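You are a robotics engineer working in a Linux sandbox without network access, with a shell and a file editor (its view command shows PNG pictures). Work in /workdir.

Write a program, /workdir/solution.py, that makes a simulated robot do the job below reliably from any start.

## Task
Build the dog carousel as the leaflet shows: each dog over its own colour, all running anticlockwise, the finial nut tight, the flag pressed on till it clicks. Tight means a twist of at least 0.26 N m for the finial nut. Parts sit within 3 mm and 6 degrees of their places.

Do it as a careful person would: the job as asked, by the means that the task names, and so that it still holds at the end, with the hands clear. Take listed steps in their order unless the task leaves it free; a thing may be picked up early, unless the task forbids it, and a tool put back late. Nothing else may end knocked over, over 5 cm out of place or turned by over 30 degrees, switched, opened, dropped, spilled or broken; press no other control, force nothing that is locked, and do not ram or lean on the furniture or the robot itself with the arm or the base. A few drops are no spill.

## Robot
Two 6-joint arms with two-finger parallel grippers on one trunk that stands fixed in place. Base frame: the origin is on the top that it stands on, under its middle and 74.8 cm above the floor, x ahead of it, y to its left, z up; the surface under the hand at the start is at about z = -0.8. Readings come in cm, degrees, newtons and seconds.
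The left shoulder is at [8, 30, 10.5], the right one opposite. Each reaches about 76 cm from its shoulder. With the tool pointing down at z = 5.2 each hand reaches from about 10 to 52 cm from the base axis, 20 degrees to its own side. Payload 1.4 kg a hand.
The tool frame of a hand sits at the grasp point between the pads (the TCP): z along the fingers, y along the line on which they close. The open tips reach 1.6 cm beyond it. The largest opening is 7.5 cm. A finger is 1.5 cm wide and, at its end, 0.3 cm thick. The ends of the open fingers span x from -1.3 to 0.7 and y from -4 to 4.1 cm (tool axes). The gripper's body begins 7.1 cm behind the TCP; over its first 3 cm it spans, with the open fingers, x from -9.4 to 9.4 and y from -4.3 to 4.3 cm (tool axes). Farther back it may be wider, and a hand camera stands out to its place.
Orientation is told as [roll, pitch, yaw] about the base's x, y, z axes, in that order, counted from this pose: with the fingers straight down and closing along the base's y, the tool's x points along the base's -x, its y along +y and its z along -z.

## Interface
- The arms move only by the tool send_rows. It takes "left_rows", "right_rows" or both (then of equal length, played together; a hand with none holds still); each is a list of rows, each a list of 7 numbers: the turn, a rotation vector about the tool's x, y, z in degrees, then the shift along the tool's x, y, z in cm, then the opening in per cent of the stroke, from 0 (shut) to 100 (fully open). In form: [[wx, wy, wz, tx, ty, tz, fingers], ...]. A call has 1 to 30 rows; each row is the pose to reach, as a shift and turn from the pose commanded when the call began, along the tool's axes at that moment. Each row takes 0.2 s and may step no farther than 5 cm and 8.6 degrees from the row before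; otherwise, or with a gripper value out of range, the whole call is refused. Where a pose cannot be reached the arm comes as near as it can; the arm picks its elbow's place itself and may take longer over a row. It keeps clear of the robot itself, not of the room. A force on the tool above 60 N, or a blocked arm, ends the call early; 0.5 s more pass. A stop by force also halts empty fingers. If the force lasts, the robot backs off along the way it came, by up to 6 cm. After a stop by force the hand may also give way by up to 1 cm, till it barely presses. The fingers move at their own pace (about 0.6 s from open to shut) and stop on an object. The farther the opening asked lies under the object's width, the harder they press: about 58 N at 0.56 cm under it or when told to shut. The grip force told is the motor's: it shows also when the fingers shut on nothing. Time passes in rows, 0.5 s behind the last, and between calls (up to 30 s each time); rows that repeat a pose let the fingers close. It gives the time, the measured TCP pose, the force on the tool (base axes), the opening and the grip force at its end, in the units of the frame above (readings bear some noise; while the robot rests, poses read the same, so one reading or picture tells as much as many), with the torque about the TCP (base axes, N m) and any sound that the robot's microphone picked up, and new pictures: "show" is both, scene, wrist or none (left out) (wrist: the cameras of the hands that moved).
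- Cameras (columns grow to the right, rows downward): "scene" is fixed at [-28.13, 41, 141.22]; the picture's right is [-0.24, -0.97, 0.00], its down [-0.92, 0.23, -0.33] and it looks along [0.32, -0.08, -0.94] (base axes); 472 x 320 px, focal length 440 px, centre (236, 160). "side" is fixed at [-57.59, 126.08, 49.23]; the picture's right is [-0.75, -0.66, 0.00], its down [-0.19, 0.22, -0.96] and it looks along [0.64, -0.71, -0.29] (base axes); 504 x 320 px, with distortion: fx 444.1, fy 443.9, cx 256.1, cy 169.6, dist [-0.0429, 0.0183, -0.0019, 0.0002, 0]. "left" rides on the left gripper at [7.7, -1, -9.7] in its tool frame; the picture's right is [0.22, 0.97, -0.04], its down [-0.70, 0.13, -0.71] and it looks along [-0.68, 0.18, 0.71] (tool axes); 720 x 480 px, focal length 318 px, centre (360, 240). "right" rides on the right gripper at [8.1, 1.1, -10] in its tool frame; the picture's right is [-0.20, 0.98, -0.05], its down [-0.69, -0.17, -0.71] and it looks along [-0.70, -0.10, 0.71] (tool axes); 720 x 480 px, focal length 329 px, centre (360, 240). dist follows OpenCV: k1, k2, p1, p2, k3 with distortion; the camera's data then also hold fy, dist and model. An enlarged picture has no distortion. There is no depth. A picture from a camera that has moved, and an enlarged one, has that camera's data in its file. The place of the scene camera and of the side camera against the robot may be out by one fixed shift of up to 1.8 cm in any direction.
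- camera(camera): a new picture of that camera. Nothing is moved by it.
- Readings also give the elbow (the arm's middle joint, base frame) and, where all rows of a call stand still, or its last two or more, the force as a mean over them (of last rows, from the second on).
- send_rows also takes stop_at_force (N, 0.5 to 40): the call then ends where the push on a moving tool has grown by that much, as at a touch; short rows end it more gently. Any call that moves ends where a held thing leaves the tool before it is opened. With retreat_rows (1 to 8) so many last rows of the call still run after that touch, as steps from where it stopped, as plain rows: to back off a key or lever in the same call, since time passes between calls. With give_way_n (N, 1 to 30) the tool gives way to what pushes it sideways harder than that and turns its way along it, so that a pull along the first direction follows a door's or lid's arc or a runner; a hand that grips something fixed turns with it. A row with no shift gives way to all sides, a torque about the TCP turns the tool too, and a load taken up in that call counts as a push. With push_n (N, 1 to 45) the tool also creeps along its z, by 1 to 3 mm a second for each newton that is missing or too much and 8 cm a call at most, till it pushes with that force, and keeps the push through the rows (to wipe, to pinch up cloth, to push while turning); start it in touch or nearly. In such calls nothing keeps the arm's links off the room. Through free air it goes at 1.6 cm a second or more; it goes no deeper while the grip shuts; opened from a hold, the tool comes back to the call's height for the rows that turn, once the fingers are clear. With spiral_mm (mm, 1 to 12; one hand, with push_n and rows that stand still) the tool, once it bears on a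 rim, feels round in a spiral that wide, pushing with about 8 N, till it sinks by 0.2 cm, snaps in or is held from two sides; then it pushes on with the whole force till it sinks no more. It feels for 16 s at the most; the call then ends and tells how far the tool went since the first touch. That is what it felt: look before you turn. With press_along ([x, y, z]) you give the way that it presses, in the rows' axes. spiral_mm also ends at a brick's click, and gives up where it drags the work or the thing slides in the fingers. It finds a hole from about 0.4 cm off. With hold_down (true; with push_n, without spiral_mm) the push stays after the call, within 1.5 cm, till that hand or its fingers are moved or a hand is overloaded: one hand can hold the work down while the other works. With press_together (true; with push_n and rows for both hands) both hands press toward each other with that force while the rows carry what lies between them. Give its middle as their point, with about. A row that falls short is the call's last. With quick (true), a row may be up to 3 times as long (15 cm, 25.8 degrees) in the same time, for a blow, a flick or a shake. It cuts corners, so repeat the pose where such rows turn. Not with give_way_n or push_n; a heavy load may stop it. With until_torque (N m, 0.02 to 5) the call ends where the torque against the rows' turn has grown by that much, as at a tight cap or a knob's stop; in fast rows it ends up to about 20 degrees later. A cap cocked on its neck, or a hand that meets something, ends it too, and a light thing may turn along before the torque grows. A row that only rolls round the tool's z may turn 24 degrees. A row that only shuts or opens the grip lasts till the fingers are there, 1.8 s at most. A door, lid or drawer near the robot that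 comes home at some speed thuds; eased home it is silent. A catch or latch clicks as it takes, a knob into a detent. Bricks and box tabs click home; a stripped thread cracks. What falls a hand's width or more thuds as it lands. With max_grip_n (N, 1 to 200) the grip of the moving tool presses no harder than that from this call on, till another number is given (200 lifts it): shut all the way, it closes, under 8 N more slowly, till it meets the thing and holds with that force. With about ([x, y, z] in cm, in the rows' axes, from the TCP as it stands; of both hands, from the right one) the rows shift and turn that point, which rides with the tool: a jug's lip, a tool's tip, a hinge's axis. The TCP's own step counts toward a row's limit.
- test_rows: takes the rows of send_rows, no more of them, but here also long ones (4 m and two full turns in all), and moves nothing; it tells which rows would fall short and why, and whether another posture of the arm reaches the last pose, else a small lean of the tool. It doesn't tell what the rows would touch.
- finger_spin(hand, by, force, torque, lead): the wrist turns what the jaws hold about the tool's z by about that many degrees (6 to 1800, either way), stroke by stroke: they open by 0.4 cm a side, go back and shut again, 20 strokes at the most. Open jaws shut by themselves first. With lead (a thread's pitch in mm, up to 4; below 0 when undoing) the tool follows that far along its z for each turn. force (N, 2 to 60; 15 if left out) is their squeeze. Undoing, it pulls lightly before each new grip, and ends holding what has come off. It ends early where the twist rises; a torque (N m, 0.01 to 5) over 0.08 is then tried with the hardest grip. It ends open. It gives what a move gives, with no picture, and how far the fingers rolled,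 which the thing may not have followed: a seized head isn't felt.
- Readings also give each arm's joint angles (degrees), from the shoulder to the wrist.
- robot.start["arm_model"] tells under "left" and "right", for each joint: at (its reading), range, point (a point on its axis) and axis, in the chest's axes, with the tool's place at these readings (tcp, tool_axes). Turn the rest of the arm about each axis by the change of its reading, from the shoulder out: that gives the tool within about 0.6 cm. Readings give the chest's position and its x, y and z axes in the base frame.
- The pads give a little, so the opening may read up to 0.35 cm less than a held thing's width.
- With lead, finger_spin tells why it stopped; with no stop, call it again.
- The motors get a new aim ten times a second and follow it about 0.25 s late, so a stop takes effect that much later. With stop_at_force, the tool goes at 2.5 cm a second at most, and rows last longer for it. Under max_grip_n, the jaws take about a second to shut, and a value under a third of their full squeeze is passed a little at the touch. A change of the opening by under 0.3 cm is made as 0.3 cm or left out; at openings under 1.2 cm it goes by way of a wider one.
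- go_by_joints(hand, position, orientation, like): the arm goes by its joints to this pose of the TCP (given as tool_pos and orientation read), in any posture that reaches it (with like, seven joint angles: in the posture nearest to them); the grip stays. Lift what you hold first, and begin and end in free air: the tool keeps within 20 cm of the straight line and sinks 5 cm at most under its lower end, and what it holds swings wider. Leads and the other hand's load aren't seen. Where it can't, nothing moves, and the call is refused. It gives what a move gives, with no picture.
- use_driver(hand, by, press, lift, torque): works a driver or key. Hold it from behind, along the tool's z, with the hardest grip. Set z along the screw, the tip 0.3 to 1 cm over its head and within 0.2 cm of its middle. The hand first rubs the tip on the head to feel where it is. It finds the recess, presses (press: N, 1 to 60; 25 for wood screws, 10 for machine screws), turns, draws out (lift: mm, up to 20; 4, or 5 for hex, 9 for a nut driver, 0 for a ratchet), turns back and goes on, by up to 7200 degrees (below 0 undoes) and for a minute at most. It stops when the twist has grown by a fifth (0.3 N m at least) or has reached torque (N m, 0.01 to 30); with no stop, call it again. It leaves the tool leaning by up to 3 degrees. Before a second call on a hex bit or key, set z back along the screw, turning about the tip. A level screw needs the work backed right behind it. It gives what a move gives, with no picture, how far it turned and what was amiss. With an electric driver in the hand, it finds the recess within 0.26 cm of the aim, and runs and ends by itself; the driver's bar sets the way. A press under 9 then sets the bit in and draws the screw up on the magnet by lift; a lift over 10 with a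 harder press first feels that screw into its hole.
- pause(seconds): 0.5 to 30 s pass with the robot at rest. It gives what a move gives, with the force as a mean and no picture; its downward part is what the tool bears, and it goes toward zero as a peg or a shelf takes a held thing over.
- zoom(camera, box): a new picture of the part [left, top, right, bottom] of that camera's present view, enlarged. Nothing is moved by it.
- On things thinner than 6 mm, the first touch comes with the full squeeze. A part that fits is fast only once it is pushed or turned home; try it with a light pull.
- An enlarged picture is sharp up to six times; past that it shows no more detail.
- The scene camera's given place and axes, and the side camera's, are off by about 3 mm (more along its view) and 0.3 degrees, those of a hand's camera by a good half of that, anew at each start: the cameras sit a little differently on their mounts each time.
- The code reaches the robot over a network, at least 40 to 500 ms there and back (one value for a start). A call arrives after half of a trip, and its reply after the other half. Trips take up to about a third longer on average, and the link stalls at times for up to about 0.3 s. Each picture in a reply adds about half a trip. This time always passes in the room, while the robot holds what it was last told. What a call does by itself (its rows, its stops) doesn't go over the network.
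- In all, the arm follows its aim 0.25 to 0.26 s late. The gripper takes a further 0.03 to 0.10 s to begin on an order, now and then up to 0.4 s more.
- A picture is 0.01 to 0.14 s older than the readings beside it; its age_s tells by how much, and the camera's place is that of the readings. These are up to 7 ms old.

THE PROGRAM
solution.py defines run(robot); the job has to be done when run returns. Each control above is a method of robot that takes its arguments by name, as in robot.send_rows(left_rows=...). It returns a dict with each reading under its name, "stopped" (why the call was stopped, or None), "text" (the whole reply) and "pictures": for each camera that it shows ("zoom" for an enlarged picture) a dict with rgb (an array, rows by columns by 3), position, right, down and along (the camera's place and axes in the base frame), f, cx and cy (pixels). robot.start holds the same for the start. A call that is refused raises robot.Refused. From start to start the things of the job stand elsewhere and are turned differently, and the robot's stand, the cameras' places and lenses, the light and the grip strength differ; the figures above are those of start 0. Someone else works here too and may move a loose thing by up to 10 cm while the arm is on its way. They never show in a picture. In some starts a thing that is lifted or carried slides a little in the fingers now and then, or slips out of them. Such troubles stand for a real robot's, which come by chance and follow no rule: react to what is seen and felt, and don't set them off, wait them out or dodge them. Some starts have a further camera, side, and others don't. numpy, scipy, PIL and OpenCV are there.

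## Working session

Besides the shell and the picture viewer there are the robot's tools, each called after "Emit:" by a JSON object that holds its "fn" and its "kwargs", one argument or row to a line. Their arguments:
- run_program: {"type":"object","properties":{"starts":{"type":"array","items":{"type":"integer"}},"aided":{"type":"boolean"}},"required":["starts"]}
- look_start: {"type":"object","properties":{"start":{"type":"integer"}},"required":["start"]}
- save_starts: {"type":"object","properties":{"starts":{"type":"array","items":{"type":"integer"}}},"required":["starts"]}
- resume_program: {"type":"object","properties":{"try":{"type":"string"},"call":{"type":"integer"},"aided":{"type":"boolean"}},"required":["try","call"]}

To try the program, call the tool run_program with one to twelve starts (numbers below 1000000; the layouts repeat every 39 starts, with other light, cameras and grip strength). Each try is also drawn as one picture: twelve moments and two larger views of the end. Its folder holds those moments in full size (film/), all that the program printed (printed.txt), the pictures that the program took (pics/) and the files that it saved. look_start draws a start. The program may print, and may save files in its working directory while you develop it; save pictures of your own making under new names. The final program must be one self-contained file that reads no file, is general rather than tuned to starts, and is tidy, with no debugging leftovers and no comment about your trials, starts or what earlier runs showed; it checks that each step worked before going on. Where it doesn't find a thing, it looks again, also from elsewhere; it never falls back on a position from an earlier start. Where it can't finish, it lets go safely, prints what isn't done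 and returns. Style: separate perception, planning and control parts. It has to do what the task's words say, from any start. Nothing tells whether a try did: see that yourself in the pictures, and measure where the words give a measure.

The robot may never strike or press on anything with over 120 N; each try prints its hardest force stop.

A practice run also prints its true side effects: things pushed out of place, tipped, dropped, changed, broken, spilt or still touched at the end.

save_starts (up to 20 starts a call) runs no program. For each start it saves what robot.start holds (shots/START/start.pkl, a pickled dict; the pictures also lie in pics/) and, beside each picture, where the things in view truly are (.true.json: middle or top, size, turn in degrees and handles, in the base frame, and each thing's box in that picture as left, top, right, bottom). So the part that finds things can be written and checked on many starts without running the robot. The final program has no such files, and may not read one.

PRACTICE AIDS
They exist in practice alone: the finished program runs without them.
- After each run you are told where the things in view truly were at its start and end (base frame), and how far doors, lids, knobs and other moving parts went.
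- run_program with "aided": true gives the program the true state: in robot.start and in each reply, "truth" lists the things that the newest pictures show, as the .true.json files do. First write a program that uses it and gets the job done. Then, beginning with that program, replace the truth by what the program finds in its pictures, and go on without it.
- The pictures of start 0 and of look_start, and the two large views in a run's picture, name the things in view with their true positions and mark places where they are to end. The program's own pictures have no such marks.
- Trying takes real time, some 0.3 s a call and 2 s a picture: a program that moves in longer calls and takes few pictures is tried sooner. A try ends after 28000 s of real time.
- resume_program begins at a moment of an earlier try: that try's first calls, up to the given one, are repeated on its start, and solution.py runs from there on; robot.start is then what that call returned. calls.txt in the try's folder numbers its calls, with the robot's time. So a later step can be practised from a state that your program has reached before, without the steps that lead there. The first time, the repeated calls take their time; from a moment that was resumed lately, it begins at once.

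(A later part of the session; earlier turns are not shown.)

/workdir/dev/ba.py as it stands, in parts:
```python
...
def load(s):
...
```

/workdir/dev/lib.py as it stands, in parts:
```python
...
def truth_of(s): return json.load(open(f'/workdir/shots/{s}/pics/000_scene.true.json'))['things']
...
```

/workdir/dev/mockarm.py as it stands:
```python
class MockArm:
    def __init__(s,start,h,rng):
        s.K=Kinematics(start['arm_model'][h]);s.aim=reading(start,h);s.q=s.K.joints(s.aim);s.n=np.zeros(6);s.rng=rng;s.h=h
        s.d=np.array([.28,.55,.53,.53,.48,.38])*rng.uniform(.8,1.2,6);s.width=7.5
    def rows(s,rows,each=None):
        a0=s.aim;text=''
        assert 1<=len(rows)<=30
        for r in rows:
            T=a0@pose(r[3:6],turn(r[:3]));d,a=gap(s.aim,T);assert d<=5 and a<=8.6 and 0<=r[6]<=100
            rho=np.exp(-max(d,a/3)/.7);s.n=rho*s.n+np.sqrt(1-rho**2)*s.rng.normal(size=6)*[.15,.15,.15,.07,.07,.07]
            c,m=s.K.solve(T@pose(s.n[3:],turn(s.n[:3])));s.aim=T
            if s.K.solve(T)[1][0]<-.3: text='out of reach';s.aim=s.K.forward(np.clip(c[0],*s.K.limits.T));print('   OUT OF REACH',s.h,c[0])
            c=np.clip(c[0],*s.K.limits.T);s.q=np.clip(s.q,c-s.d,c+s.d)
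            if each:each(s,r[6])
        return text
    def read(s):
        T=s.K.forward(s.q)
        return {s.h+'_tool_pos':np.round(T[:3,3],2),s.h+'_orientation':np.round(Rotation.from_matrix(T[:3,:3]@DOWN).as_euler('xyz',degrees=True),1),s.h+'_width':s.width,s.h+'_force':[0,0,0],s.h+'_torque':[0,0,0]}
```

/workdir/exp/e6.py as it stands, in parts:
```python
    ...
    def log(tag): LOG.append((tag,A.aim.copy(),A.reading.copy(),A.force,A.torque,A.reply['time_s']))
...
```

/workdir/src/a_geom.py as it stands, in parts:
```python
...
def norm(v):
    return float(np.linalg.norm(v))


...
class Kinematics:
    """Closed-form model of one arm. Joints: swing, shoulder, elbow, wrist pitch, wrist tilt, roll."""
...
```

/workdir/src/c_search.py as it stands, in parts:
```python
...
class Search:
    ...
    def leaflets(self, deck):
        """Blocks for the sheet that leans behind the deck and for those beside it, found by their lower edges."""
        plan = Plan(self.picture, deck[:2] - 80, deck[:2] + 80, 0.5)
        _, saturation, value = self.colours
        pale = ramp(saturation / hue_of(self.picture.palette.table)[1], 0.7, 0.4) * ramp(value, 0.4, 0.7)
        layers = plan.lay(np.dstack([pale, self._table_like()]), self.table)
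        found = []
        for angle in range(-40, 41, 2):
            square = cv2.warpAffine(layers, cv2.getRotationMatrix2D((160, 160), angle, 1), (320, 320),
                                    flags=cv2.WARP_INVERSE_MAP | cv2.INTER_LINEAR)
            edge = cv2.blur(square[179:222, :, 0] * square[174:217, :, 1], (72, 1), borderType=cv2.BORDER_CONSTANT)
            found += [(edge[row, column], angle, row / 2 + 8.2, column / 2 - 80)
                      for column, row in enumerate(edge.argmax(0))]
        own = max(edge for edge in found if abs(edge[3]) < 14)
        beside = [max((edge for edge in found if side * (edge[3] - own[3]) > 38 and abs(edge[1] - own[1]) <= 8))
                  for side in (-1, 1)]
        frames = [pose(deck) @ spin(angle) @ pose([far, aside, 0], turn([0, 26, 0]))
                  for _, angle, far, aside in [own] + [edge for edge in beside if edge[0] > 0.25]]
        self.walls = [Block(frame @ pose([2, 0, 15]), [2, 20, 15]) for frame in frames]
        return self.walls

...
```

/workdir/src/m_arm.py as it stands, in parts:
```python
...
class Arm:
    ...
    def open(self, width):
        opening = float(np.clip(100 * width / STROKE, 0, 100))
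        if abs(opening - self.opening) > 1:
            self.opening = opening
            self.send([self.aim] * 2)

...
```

View /workdir/v/a.png

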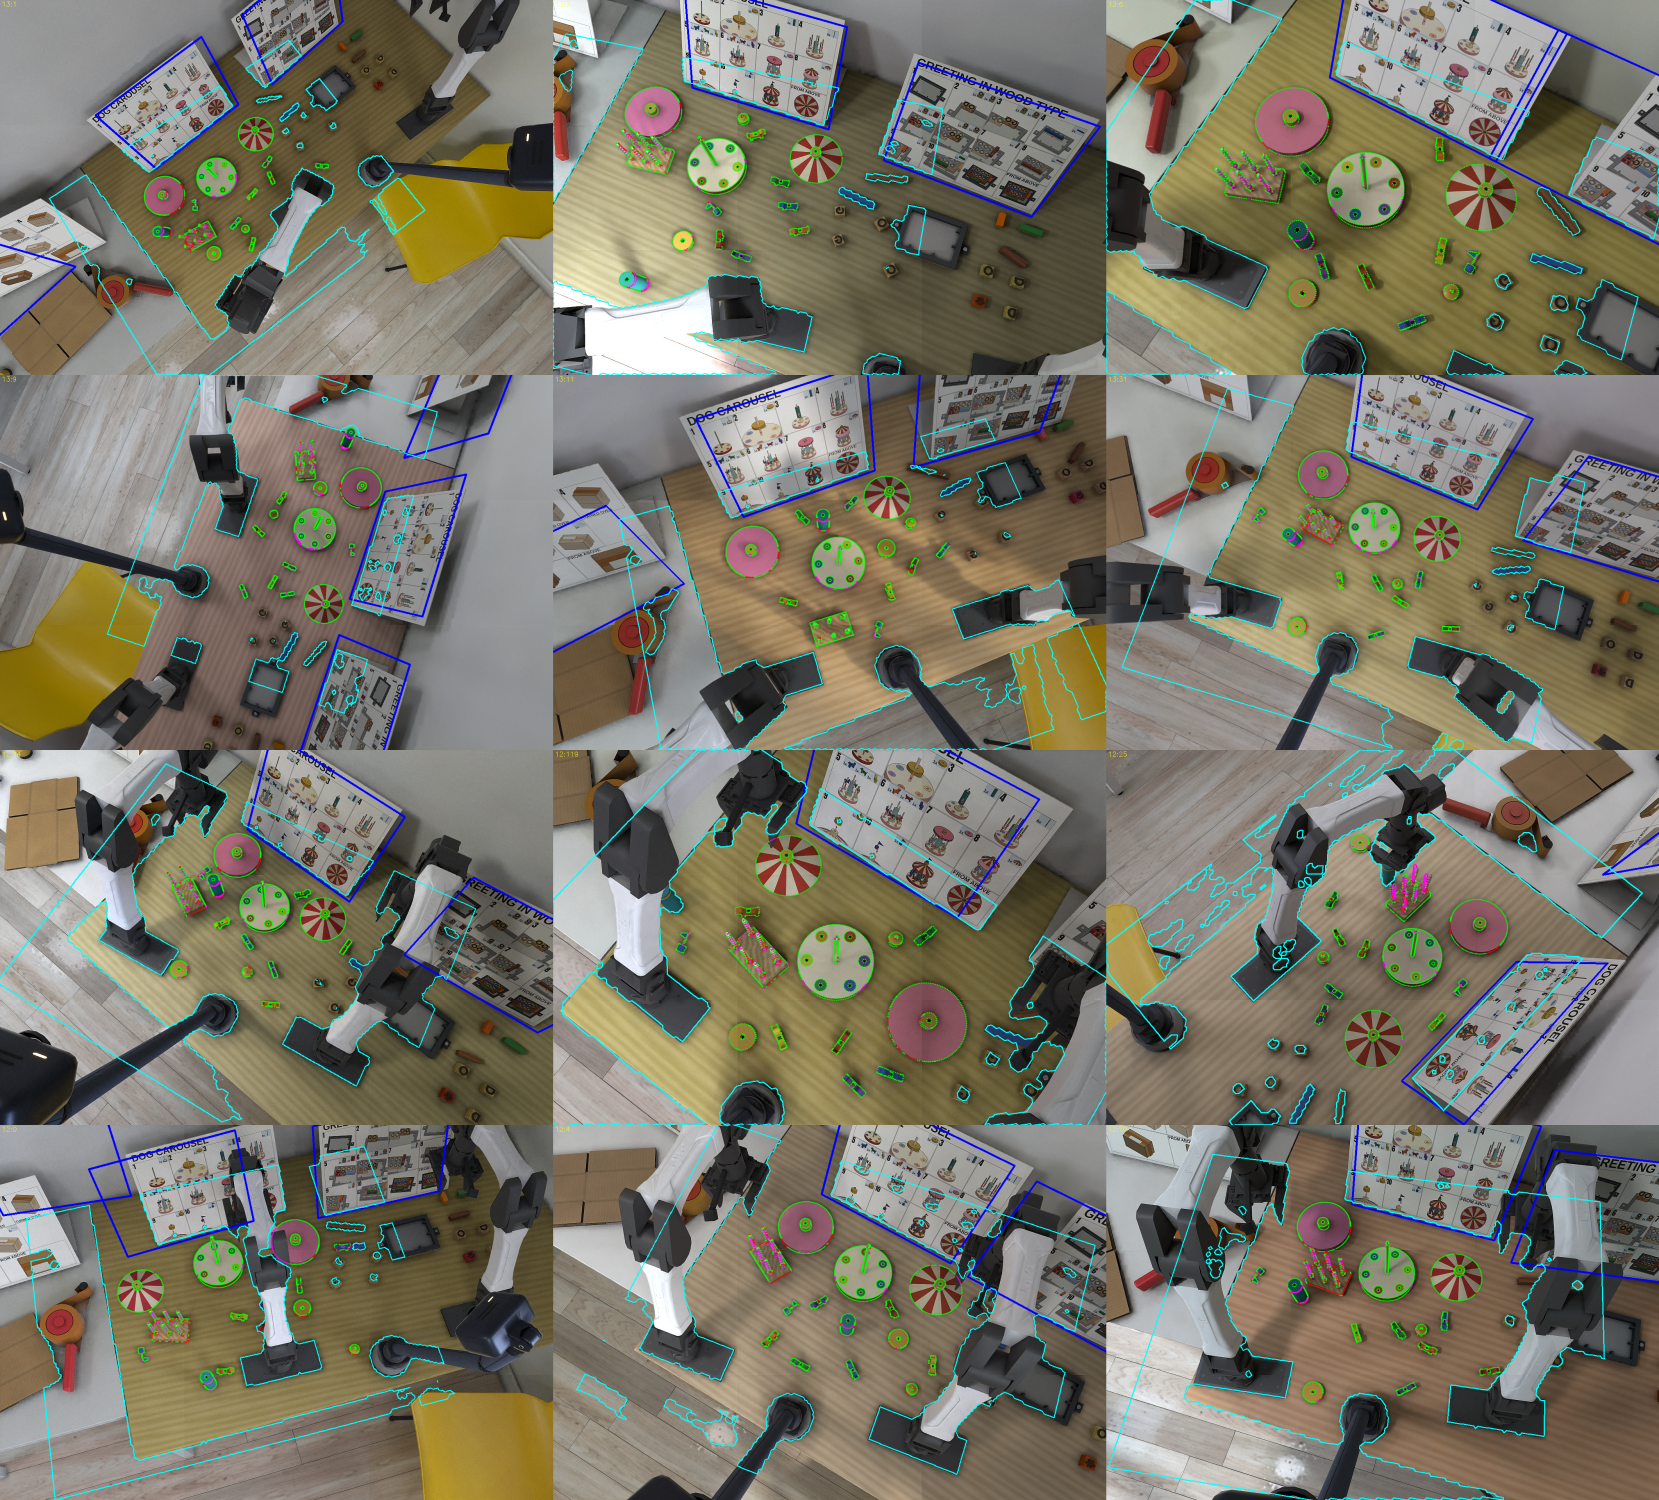

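```bash
cd /workdir && export OMP_NUM_THREADS=1 && sed -i 's/\[2, 20, 15\]) for frame in frames/[2, 22, 15]) for frame in frames/' src/c_search.py && cat > /tmp/q.py <<'E'
exec(open('dev/lib.py').read())
import collections
C=collections.Counter();R=[]
for d in sorted(glob.glob('shots/*/start.pkl'),key=lambda x:int(x.split('/')[1])):
    s=int(d.split('/')[1]);st=pickle.load(open(d,'rb'))
    for k,v in st['pictures'].items(): C[k,tuple(sorted(set(v)-{'rgb','position','right','down','along','f','cx','cy'})),v['rgb'].shape]+=1
    tr=truth_of(s);c=np.array(tr[0]['centre'][:2])
    r=[norm(c-Kinematics(st['arm_model'][h]).base[:2]) for h in('left','right')]
    R.append(f"{s}:{r[0]:.0f}/{r[1]:.0f}")
    if norm(np.array(st['left_tool_pos'])-[40,29.5,11.5])>3 or norm(np.array(st['right_tool_pos'])-[40,-29.5,11.5])>3: R[-1]+=f"{np.round(st['left_tool_pos'])}{np.round(st['right_tool_pos'])}"
for k,v in C.items():print(k,v)
print(' '.join(R));print({k:v for k,v in st['pictures']['left'].items() if k!='rgb'});print(st['left_orientation'],Kinematics(st['arm_model']['left']).limits.T,Kinematics(st['arm_model']['right']).limits.T,Kinematics(st['arm_model']['left']).base)
E
python3 /tmp/q.py; cat exp/base.py | cut -c1-200 | head -40; ls runs | tr '\n' ' '
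```

```text
('scene', ('age_s',), (320, 472, 3)) 51
('right', ('age_s',), (480, 720, 3)) 51
('left', ('age_s',), (480, 720, 3)) 51
('side', ('age_s', 'dist', 'fy', 'model'), (320, 504, 3)) 51
0:35/78 1:32/83 2:36/43 3:41/89[19. 63. 11.][ 40. -29.  12.] 4:48/43 5:38/43 6:34/46 7:28/45 8:36/62[20. 63. 11.][ 40. -30.  12.] 9:28/66[19. 63. 11.][ 40. -29.  12.] 10:35/45 11:34/44 12:44/44 13:36/84 14:39/43 15:47/42 16:36/62[20. 62. 11.][ 40. -29.  12.] 17:32/53 18:29/74[19. 62. 12.][ 40. -29.  12.] 19:36/59[19. 53. 13.][ 30. -24.  13.] 20:36/63[18. 53. 12.][ 40. -29.  13.] 21:35/85 22:34/49 24:39/46 25:33/87[ 7. 66. 11.][ 40. -30.  12.] 26:43/40 27:42/48 28:30/76[19. 63. 12.][ 40. -29.  12.] 29:42/64[21. 62. 11.][ 40. -29.  12.] 30:34/61[19. 62. 12.][ 40. -29.  12.] 31:42/42 32:30/62[16. 54. 12.][ 40. -29.  12.] 33:30/58[20. 62. 11.][ 40. -29.  12.] 34:31/72 35:35/61[20. 63. 11.][ 40. -30.  12.] 36:33/83 37:45/42[31. 30. 13.][ 40. -29.  13.] 38:34/53[21. 52. 13.][ 40. -29.  12.] 39:35/78 41:36/43 44:38/43 50:34/44 55:36/62[20. 62. 11.][ 40. -30.  12.] 62:26/59[19. 63. 12.][ 40. -29.  11.] 70:42/42 80:36/43 83:38/43 89:34/44 101:26/59[19. 63. 12.][ 40. -29.  11.] 109:42/42 119:36/43
{'position': array([32.23, 28.27, 20.96]), 'right': array([-0.17,  0.98,  0.01]), 'down': array([0.74, 0.12, 0.67]), 'along': array([ 0.65,  0.12, -0.75]), 'f': 390.4, 'cx': 360.0, 'cy': 240.0, 'age_s': 0.023}
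[-0.9, 0.4, 0.7] [[-148.  -88.    2.  -88.    2. -118.]
 [ 173.  118.  175.   88.  178.  118.]] [[-148.  -88.    2.  -88.    2. -118.]
 [ 173.  118.  175.   88.  178.  118.]] [ 6. 30.  0.]

import pickle,time
DOWN=np.diag([-1,1,-1.])
LOG=[]
def strip(r):
    return {k:v for k,v in r.items() if k not in('scene','left','right','side','zoom')}
class XArm:
    def __init__(s,robot,h):
        s.r=robot;s.h=h;s.K=Kinematics(MODEL[h]);s.last=robot.start;s.cmd=s.meas();s.open=100
    def meas(s):
        return pose(s.last[s.h+'_tool_pos'],Rotation.from_euler('xyz',s.last[s.h+'_orientation'],degrees=True).as_matrix()@DOWN)
    def note(s,tag,r):
        s.last=r;LOG.append(dict(tag=tag,hand=s.h,cmd=s.cmd.copy(),r=strip(r),wall=time.time()))
        if r['stopped']:print(tag,'STOP',r['stopped'])
        return r
    def jump(s,T,tag='jump'):
        r=s.r.go_by_joints(hand=s.h,position=T[:3,3].tolist(),orientation=Rotation.from_matrix(T[:3,:3]@DOWN).as_euler('xyz',degrees=True).tolist())
        s.cmd=T.copy();return s.note(tag,r)
    def rows(s,Ts,tag='rows',**kw):
        for i in range(0,len(Ts),30):
            rows=[]
            for T in Ts[i:i+30]:
                D=inverse(s.cmd)@T;rows.append([*turn_vector(D[:3,:3]).tolist(),*D[:3,3].tolist(),s.open])
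            r=s.r.send_rows(**{s.h+'_rows':rows},**kw);s.cmd=T.copy();s.note(tag,r)
        return r
    def line(s,T,tag='line',step=3,**kw):
        d,a=gap(s.cmd,T);n=int(max(d/step,a/7,0))+1
        return s.rows([blend(s.cmd,T,(i+1)/n) for i in range(n)],tag,**kw)
    def jline(s,T,tag='jline'):
        a,b=s.K.joints(s.cmd),s.K.joints(T);n=1
        while True:
            Ts=[s.cmd]+list(s.K.chain(a+np.linspace(0,1,n+1)[1:,None]*(b-a))[0])
            if all(gap(p,q)[0]<4 and gap(p,q)[1]<8 for p,q in zip(Ts,Ts[1:])):break
            n+=1
        return s.rows(Ts[1:],tag)
def leanpose(K,p,lean,roll=0,side=0):
    b=bearing(np.array(p)-K.base)
    return pose(p,turn([0,0,b])@turn([0,-lean,0])@turn([side,0,0])@DOWN@turn([0,0,roll]))
def proj(c,P):
    d=np.asarray(P,float)-c['position'];return np.stack([c['cx']+c['f']*(d@c['right'])/(d@c['along']),c['cy']+c['f']*(d@c['down'])/(d@c['along'])],-1)
003_start2 004_start2 005_start2 006_start2 006_start31 007_start2 008_start2 009_start2 010_start2 012_start0 012_start1 012_start11 012_start119 012_start25 012_start3 012_start4 012_start44 012_start55 012_start6 012_start70 012_start9 013_start1 013_start11 013_start3 013_start31 013_start6 013_start9 014_start2 015_start2 
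```

```bash
cd /workdir && cat dev/u11.py; cat dev/u10.py | cut -c1-220; ls dev exp; sed -n 1,12p runs/015_start2/calls.txt | cut -c1-200; tail -5 runs/015_start2/printed.txt | cut -c1-300
```

```text
exec(open('dev/lib.py').read())
class R: start=pickle.load(open('shots/2/start.pkl','rb'))
A=Arm(R,'left');B=Arm(R,'right')
for off in(-5,0):
 A.kinematics.offsets[3]=off
 for r in(22,26,30,36,42,48):
  for yaw in(0,30):
    W=World(-.3);W.scale=1.0;P=Planner(W,[A,B]);W.deck.put(pose([6+r,30,W.table])@spin(yaw));msg=f'off{off} r{r} y{yaw}:';t0=time.time();slots=[0,1,5,2,4,3]
    for p in W.parts:
        if p.kind=='pole':p.slot=slots.pop(0)
        seat=W.seat(p.kind,p.slot);F=pose([12,62,W.table])
        fr=[F@spin(a)@(rests('flag')[0] if p.kind=='flag' else np.eye(4)) for a in((80,170,260) if p.kind in DOGS+('flag',) else (0,))]
        T=sorted([t for f in fr for t in P.takings(p,f,[A])],key=lambda m:m.cost);m=P.direct(p,T,seat)
        if m is None: msg+=f' {p.kind[:3].upper()}!'
        elif p.kind!='pole' or p.slot==0:
            h=m.grip.hold;msg+=f' {p.kind[:3]} {math.degrees(math.atan2(-h[0,2],-h[2,2])):.0f}{"N" if p.kind in DOGS and m.grip.width>2 else ""}/{m.drop:.0f}/{m.cost:.1f}'
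        p.put(seat,W.deck)
    print(msg,'%.0fs'%(time.time()-t0))
exec(open('dev/lib.py').read());exec(open('dev/mockarm.py').read())
class R:
    start=pickle.load(open('shots/2/start.pkl','rb'))
    def __init__(s,rng):s.a=MockArm(s.start,'left',rng);s.n=0
    def send_rows(s,left_rows):s.n+=1;t=s.a.rows(left_rows);return dict(s.a.read(),stopped=None,text=t)
E=[];D1=[];D2=[]
for seed in range(8):
    rng=np.random.default_rng(seed);r=R(rng);A=Arm(r,'left');K=A.kinematics
    T0=pose(K.base+36*heading(30)+15*UP,turn([0,0,30])@turn([0,-20,0])@POINTING_DOWN);A.follow([K.joints(T0)])
    for i in range(30):
        T=shifted(T0,rng.normal(size=3)*.3);e=[]
        for k in range(8):A.line(T);e.append(norm(A.where()[:3,3]-T[:3,3]))
        E.append(e)
        if i%2: A.line(shifted(T,-UP*.5));D1.append(norm((A.where()-T)[:2,3]))
        else:
            for k in range(1,6):A.line(shifted(T,-UP*.1*k))
            D2.append(norm((A.where()-T)[:2,3]))
print(np.sqrt(np.mean(np.square(E),0))*10,np.sqrt(np.mean(np.minimum.accumulate(E,1)**2,0))*10,np.percentile(D1,[50,90])*10,np.percentile(D2,[50,90])*10)
dev:
ba.py
cal1.pkl
cal11.pkl
cal2.pkl
cal3.pkl
cal31.pkl
cal6.pkl
cal9.pkl
cat.py
close.pkl
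lay.py
lay2.py
leaf.py
lib.py
mock0.py
mockarm.py
mont.py
sv0.pkl
sv1.pkl
sv11.pkl
sv119.pkl
sv25.pkl
sv3.pkl
sv31.pkl
sv4.pkl
sv44.pkl
sv55.pkl
sv6.pkl
sv70.pkl
sv9.pkl
t1.py
t2.py
t3.py
t4.py
t5.py
t6.py
t7.py
t8.py
t9.py
u1.py
u10.py
u11.py
u12.py
u13.py
u14.py
u2.py
u3.py
u4.py
u5.py
u6.py
u7.py
u8.py
u9.py

exp:
base.py
e1.py
e2.py
e3.py
e4.py
e5.py
e6.py
1 2.6 s send_rows
2 3.4 s send_rows
3 4.2 s send_rows
4 4.9 s send_rows
5 5.7 s send_rows
6 6.5 s send_rows
7 7.3 s send_rows
8 8.1 s send_rows
9 8.8 s send_rows
10 9.6 s send_rows
11 10.4 s send_rows
12 11.2 s send_rows
wall 86.68174862861633 194
```

```bash
cd /workdir && sed -n 40,70p exp/base.py | cut -c1-220; grep -n "tile" exp/e*.py | cut -c1-260; python3 - <<'E'
import pickle
L=pickle.load(open('/workdir/runs/013_start6/log.pkl','rb'))
for e in L:
    if e['tag']=='tile': z=e['r']['pictures']['zoom'];print(z['rgb'].shape,z['f'],z['cx'],z['cy'],e['r']['text'][:150])
E
```

```text
    d=np.asarray(P,float)-c['position'];return np.stack([c['cx']+c['f']*(d@c['right'])/(d@c['along']),c['cy']+c['f']*(d@c['down'])/(d@c['along'])],-1)
def zoomat(robot,name,cam,P,rad,tag='zoom'):
    u=proj(cam,P);h=rad*cam['f']/((np.asarray(P)-cam['position'])@cam['along']);H,W=cam['rgb'].shape[:2]
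    h=min(max(h,H/12),H/2);w=h*W/H
    u=np.clip(u,[w,h],[W-w,H-h])
    r=robot.zoom(camera=name,box=[float(v) for v in(u[0]-w,u[1]-h,u[0]+w,u[1]+h)])
    LOG.append(dict(tag=tag,hand=name,r=strip(r),wall=time.time()));return r['pictures']['zoom']
def shot(robot,name,tag='shot'):
    r=robot.camera(camera=name);LOG.append(dict(tag=tag,hand=name,r=strip(r),wall=time.time()));return r['pictures'][name]
_rg=[[-148.0, 173.0], [-88.0, 118.0], [0.0, 0.0], [2.0, 175.0], [-88.0, 88.0], [2.0, 178.0], [-118.0, 118.0]]
MODEL={'left':dict(point=[[6,30,0]],axis=[[0,0,-1]],range=_rg),'right':dict(point=[[6,-30,0]],axis=[[0,0,1]],range=_rg)}
def run(robot):
    t=time.time()
    try: main(robot)
    finally:
        pickle.dump(LOG,open('log.pkl','wb'));print('wall',time.time()-t)
def truth_blocks(truth,skip=()):
    B=[Block.post(pose([0,0,0]),6,-1,6),Block.post(pose([0,0,0]),3,0,100)]
    for s in(-1,1):
        B+=[Block(pose([6,30*s,0]),[4.5,10.5,1.5]),Block.post(pose([6,30*s,0]),5.5,0,11)]
    B.append(Block(pose([28,-30,22]),[25,9,20]))
    for i,t in enumerate(truth):
        if i in skip: continue
        c=t['centre'];z0,z1=t['foot_top_z'];F=pose([c[0],c[1],0])
        if 'deck' in t['name']: B+=[Block.post(F,t['size'][0]/2,z0,z0+2.2),Block.post(F,.45,z0,z1)]
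        elif 'pole' in t['name']: B+=[Block.post(F,.6,z0,z1),Block.post(F,2.8,z0,z0+2)]
        else: B.append(Block.post(F,t['size'][0]/2,z0,z1))
    return B
def cam_in_tool(A):
    c=A.r.start['pictures'][A.h];T=pose(A.r.start[A.h+'_tool_pos'],Rotation.from_euler('xyz',A.r.start[A.h+'_orientation'],degrees=True).as_matrix()@DOWN)
    return inverse(T)@pose(c['position'],np.stack([c['right'],c['down'],c['along']],1))
exp/e4.py:25:            r=robot.zoom(camera='scene',box=[W*i/3,H*j/3,W*(i+1)/3,H*(j+1)/3]);LOG.append(dict(tag='tile',r=strip(r)))
(320, 472, 3) 1267.9 707.8 479.9 3.00 times; it has an f, cx and cy of its own
(320, 472, 3) 1267.7 236.0 479.8 3.00 times; it has an f, cx and cy of its own
(320, 472, 3) 1267.9 -235.8 479.9 3.00 times; it has an f, cx and cy of its own
(320, 472, 3) 1268.6 708.2 160.0 3.00 times; it has an f, cx and cy of its own
(320, 472, 3) 1267.7 236.0 160.0 3.00 times; it has an f, cx and cy of its own
(320, 472, 3) 1268.6 -236.2 160.0 3.00 times; it has an f, cx and cy of its own
(320, 472, 3) 1267.9 707.8 -159.9 3.00 times; it has an f, cx and cy of its own
(320, 472, 3) 1267.7 236.0 -159.8 3.00 times; it has an f, cx and cy of its own
(320, 472, 3) 1267.9 -235.8 -159.9 3.00 times; it has an f, cx and cy of its own
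```

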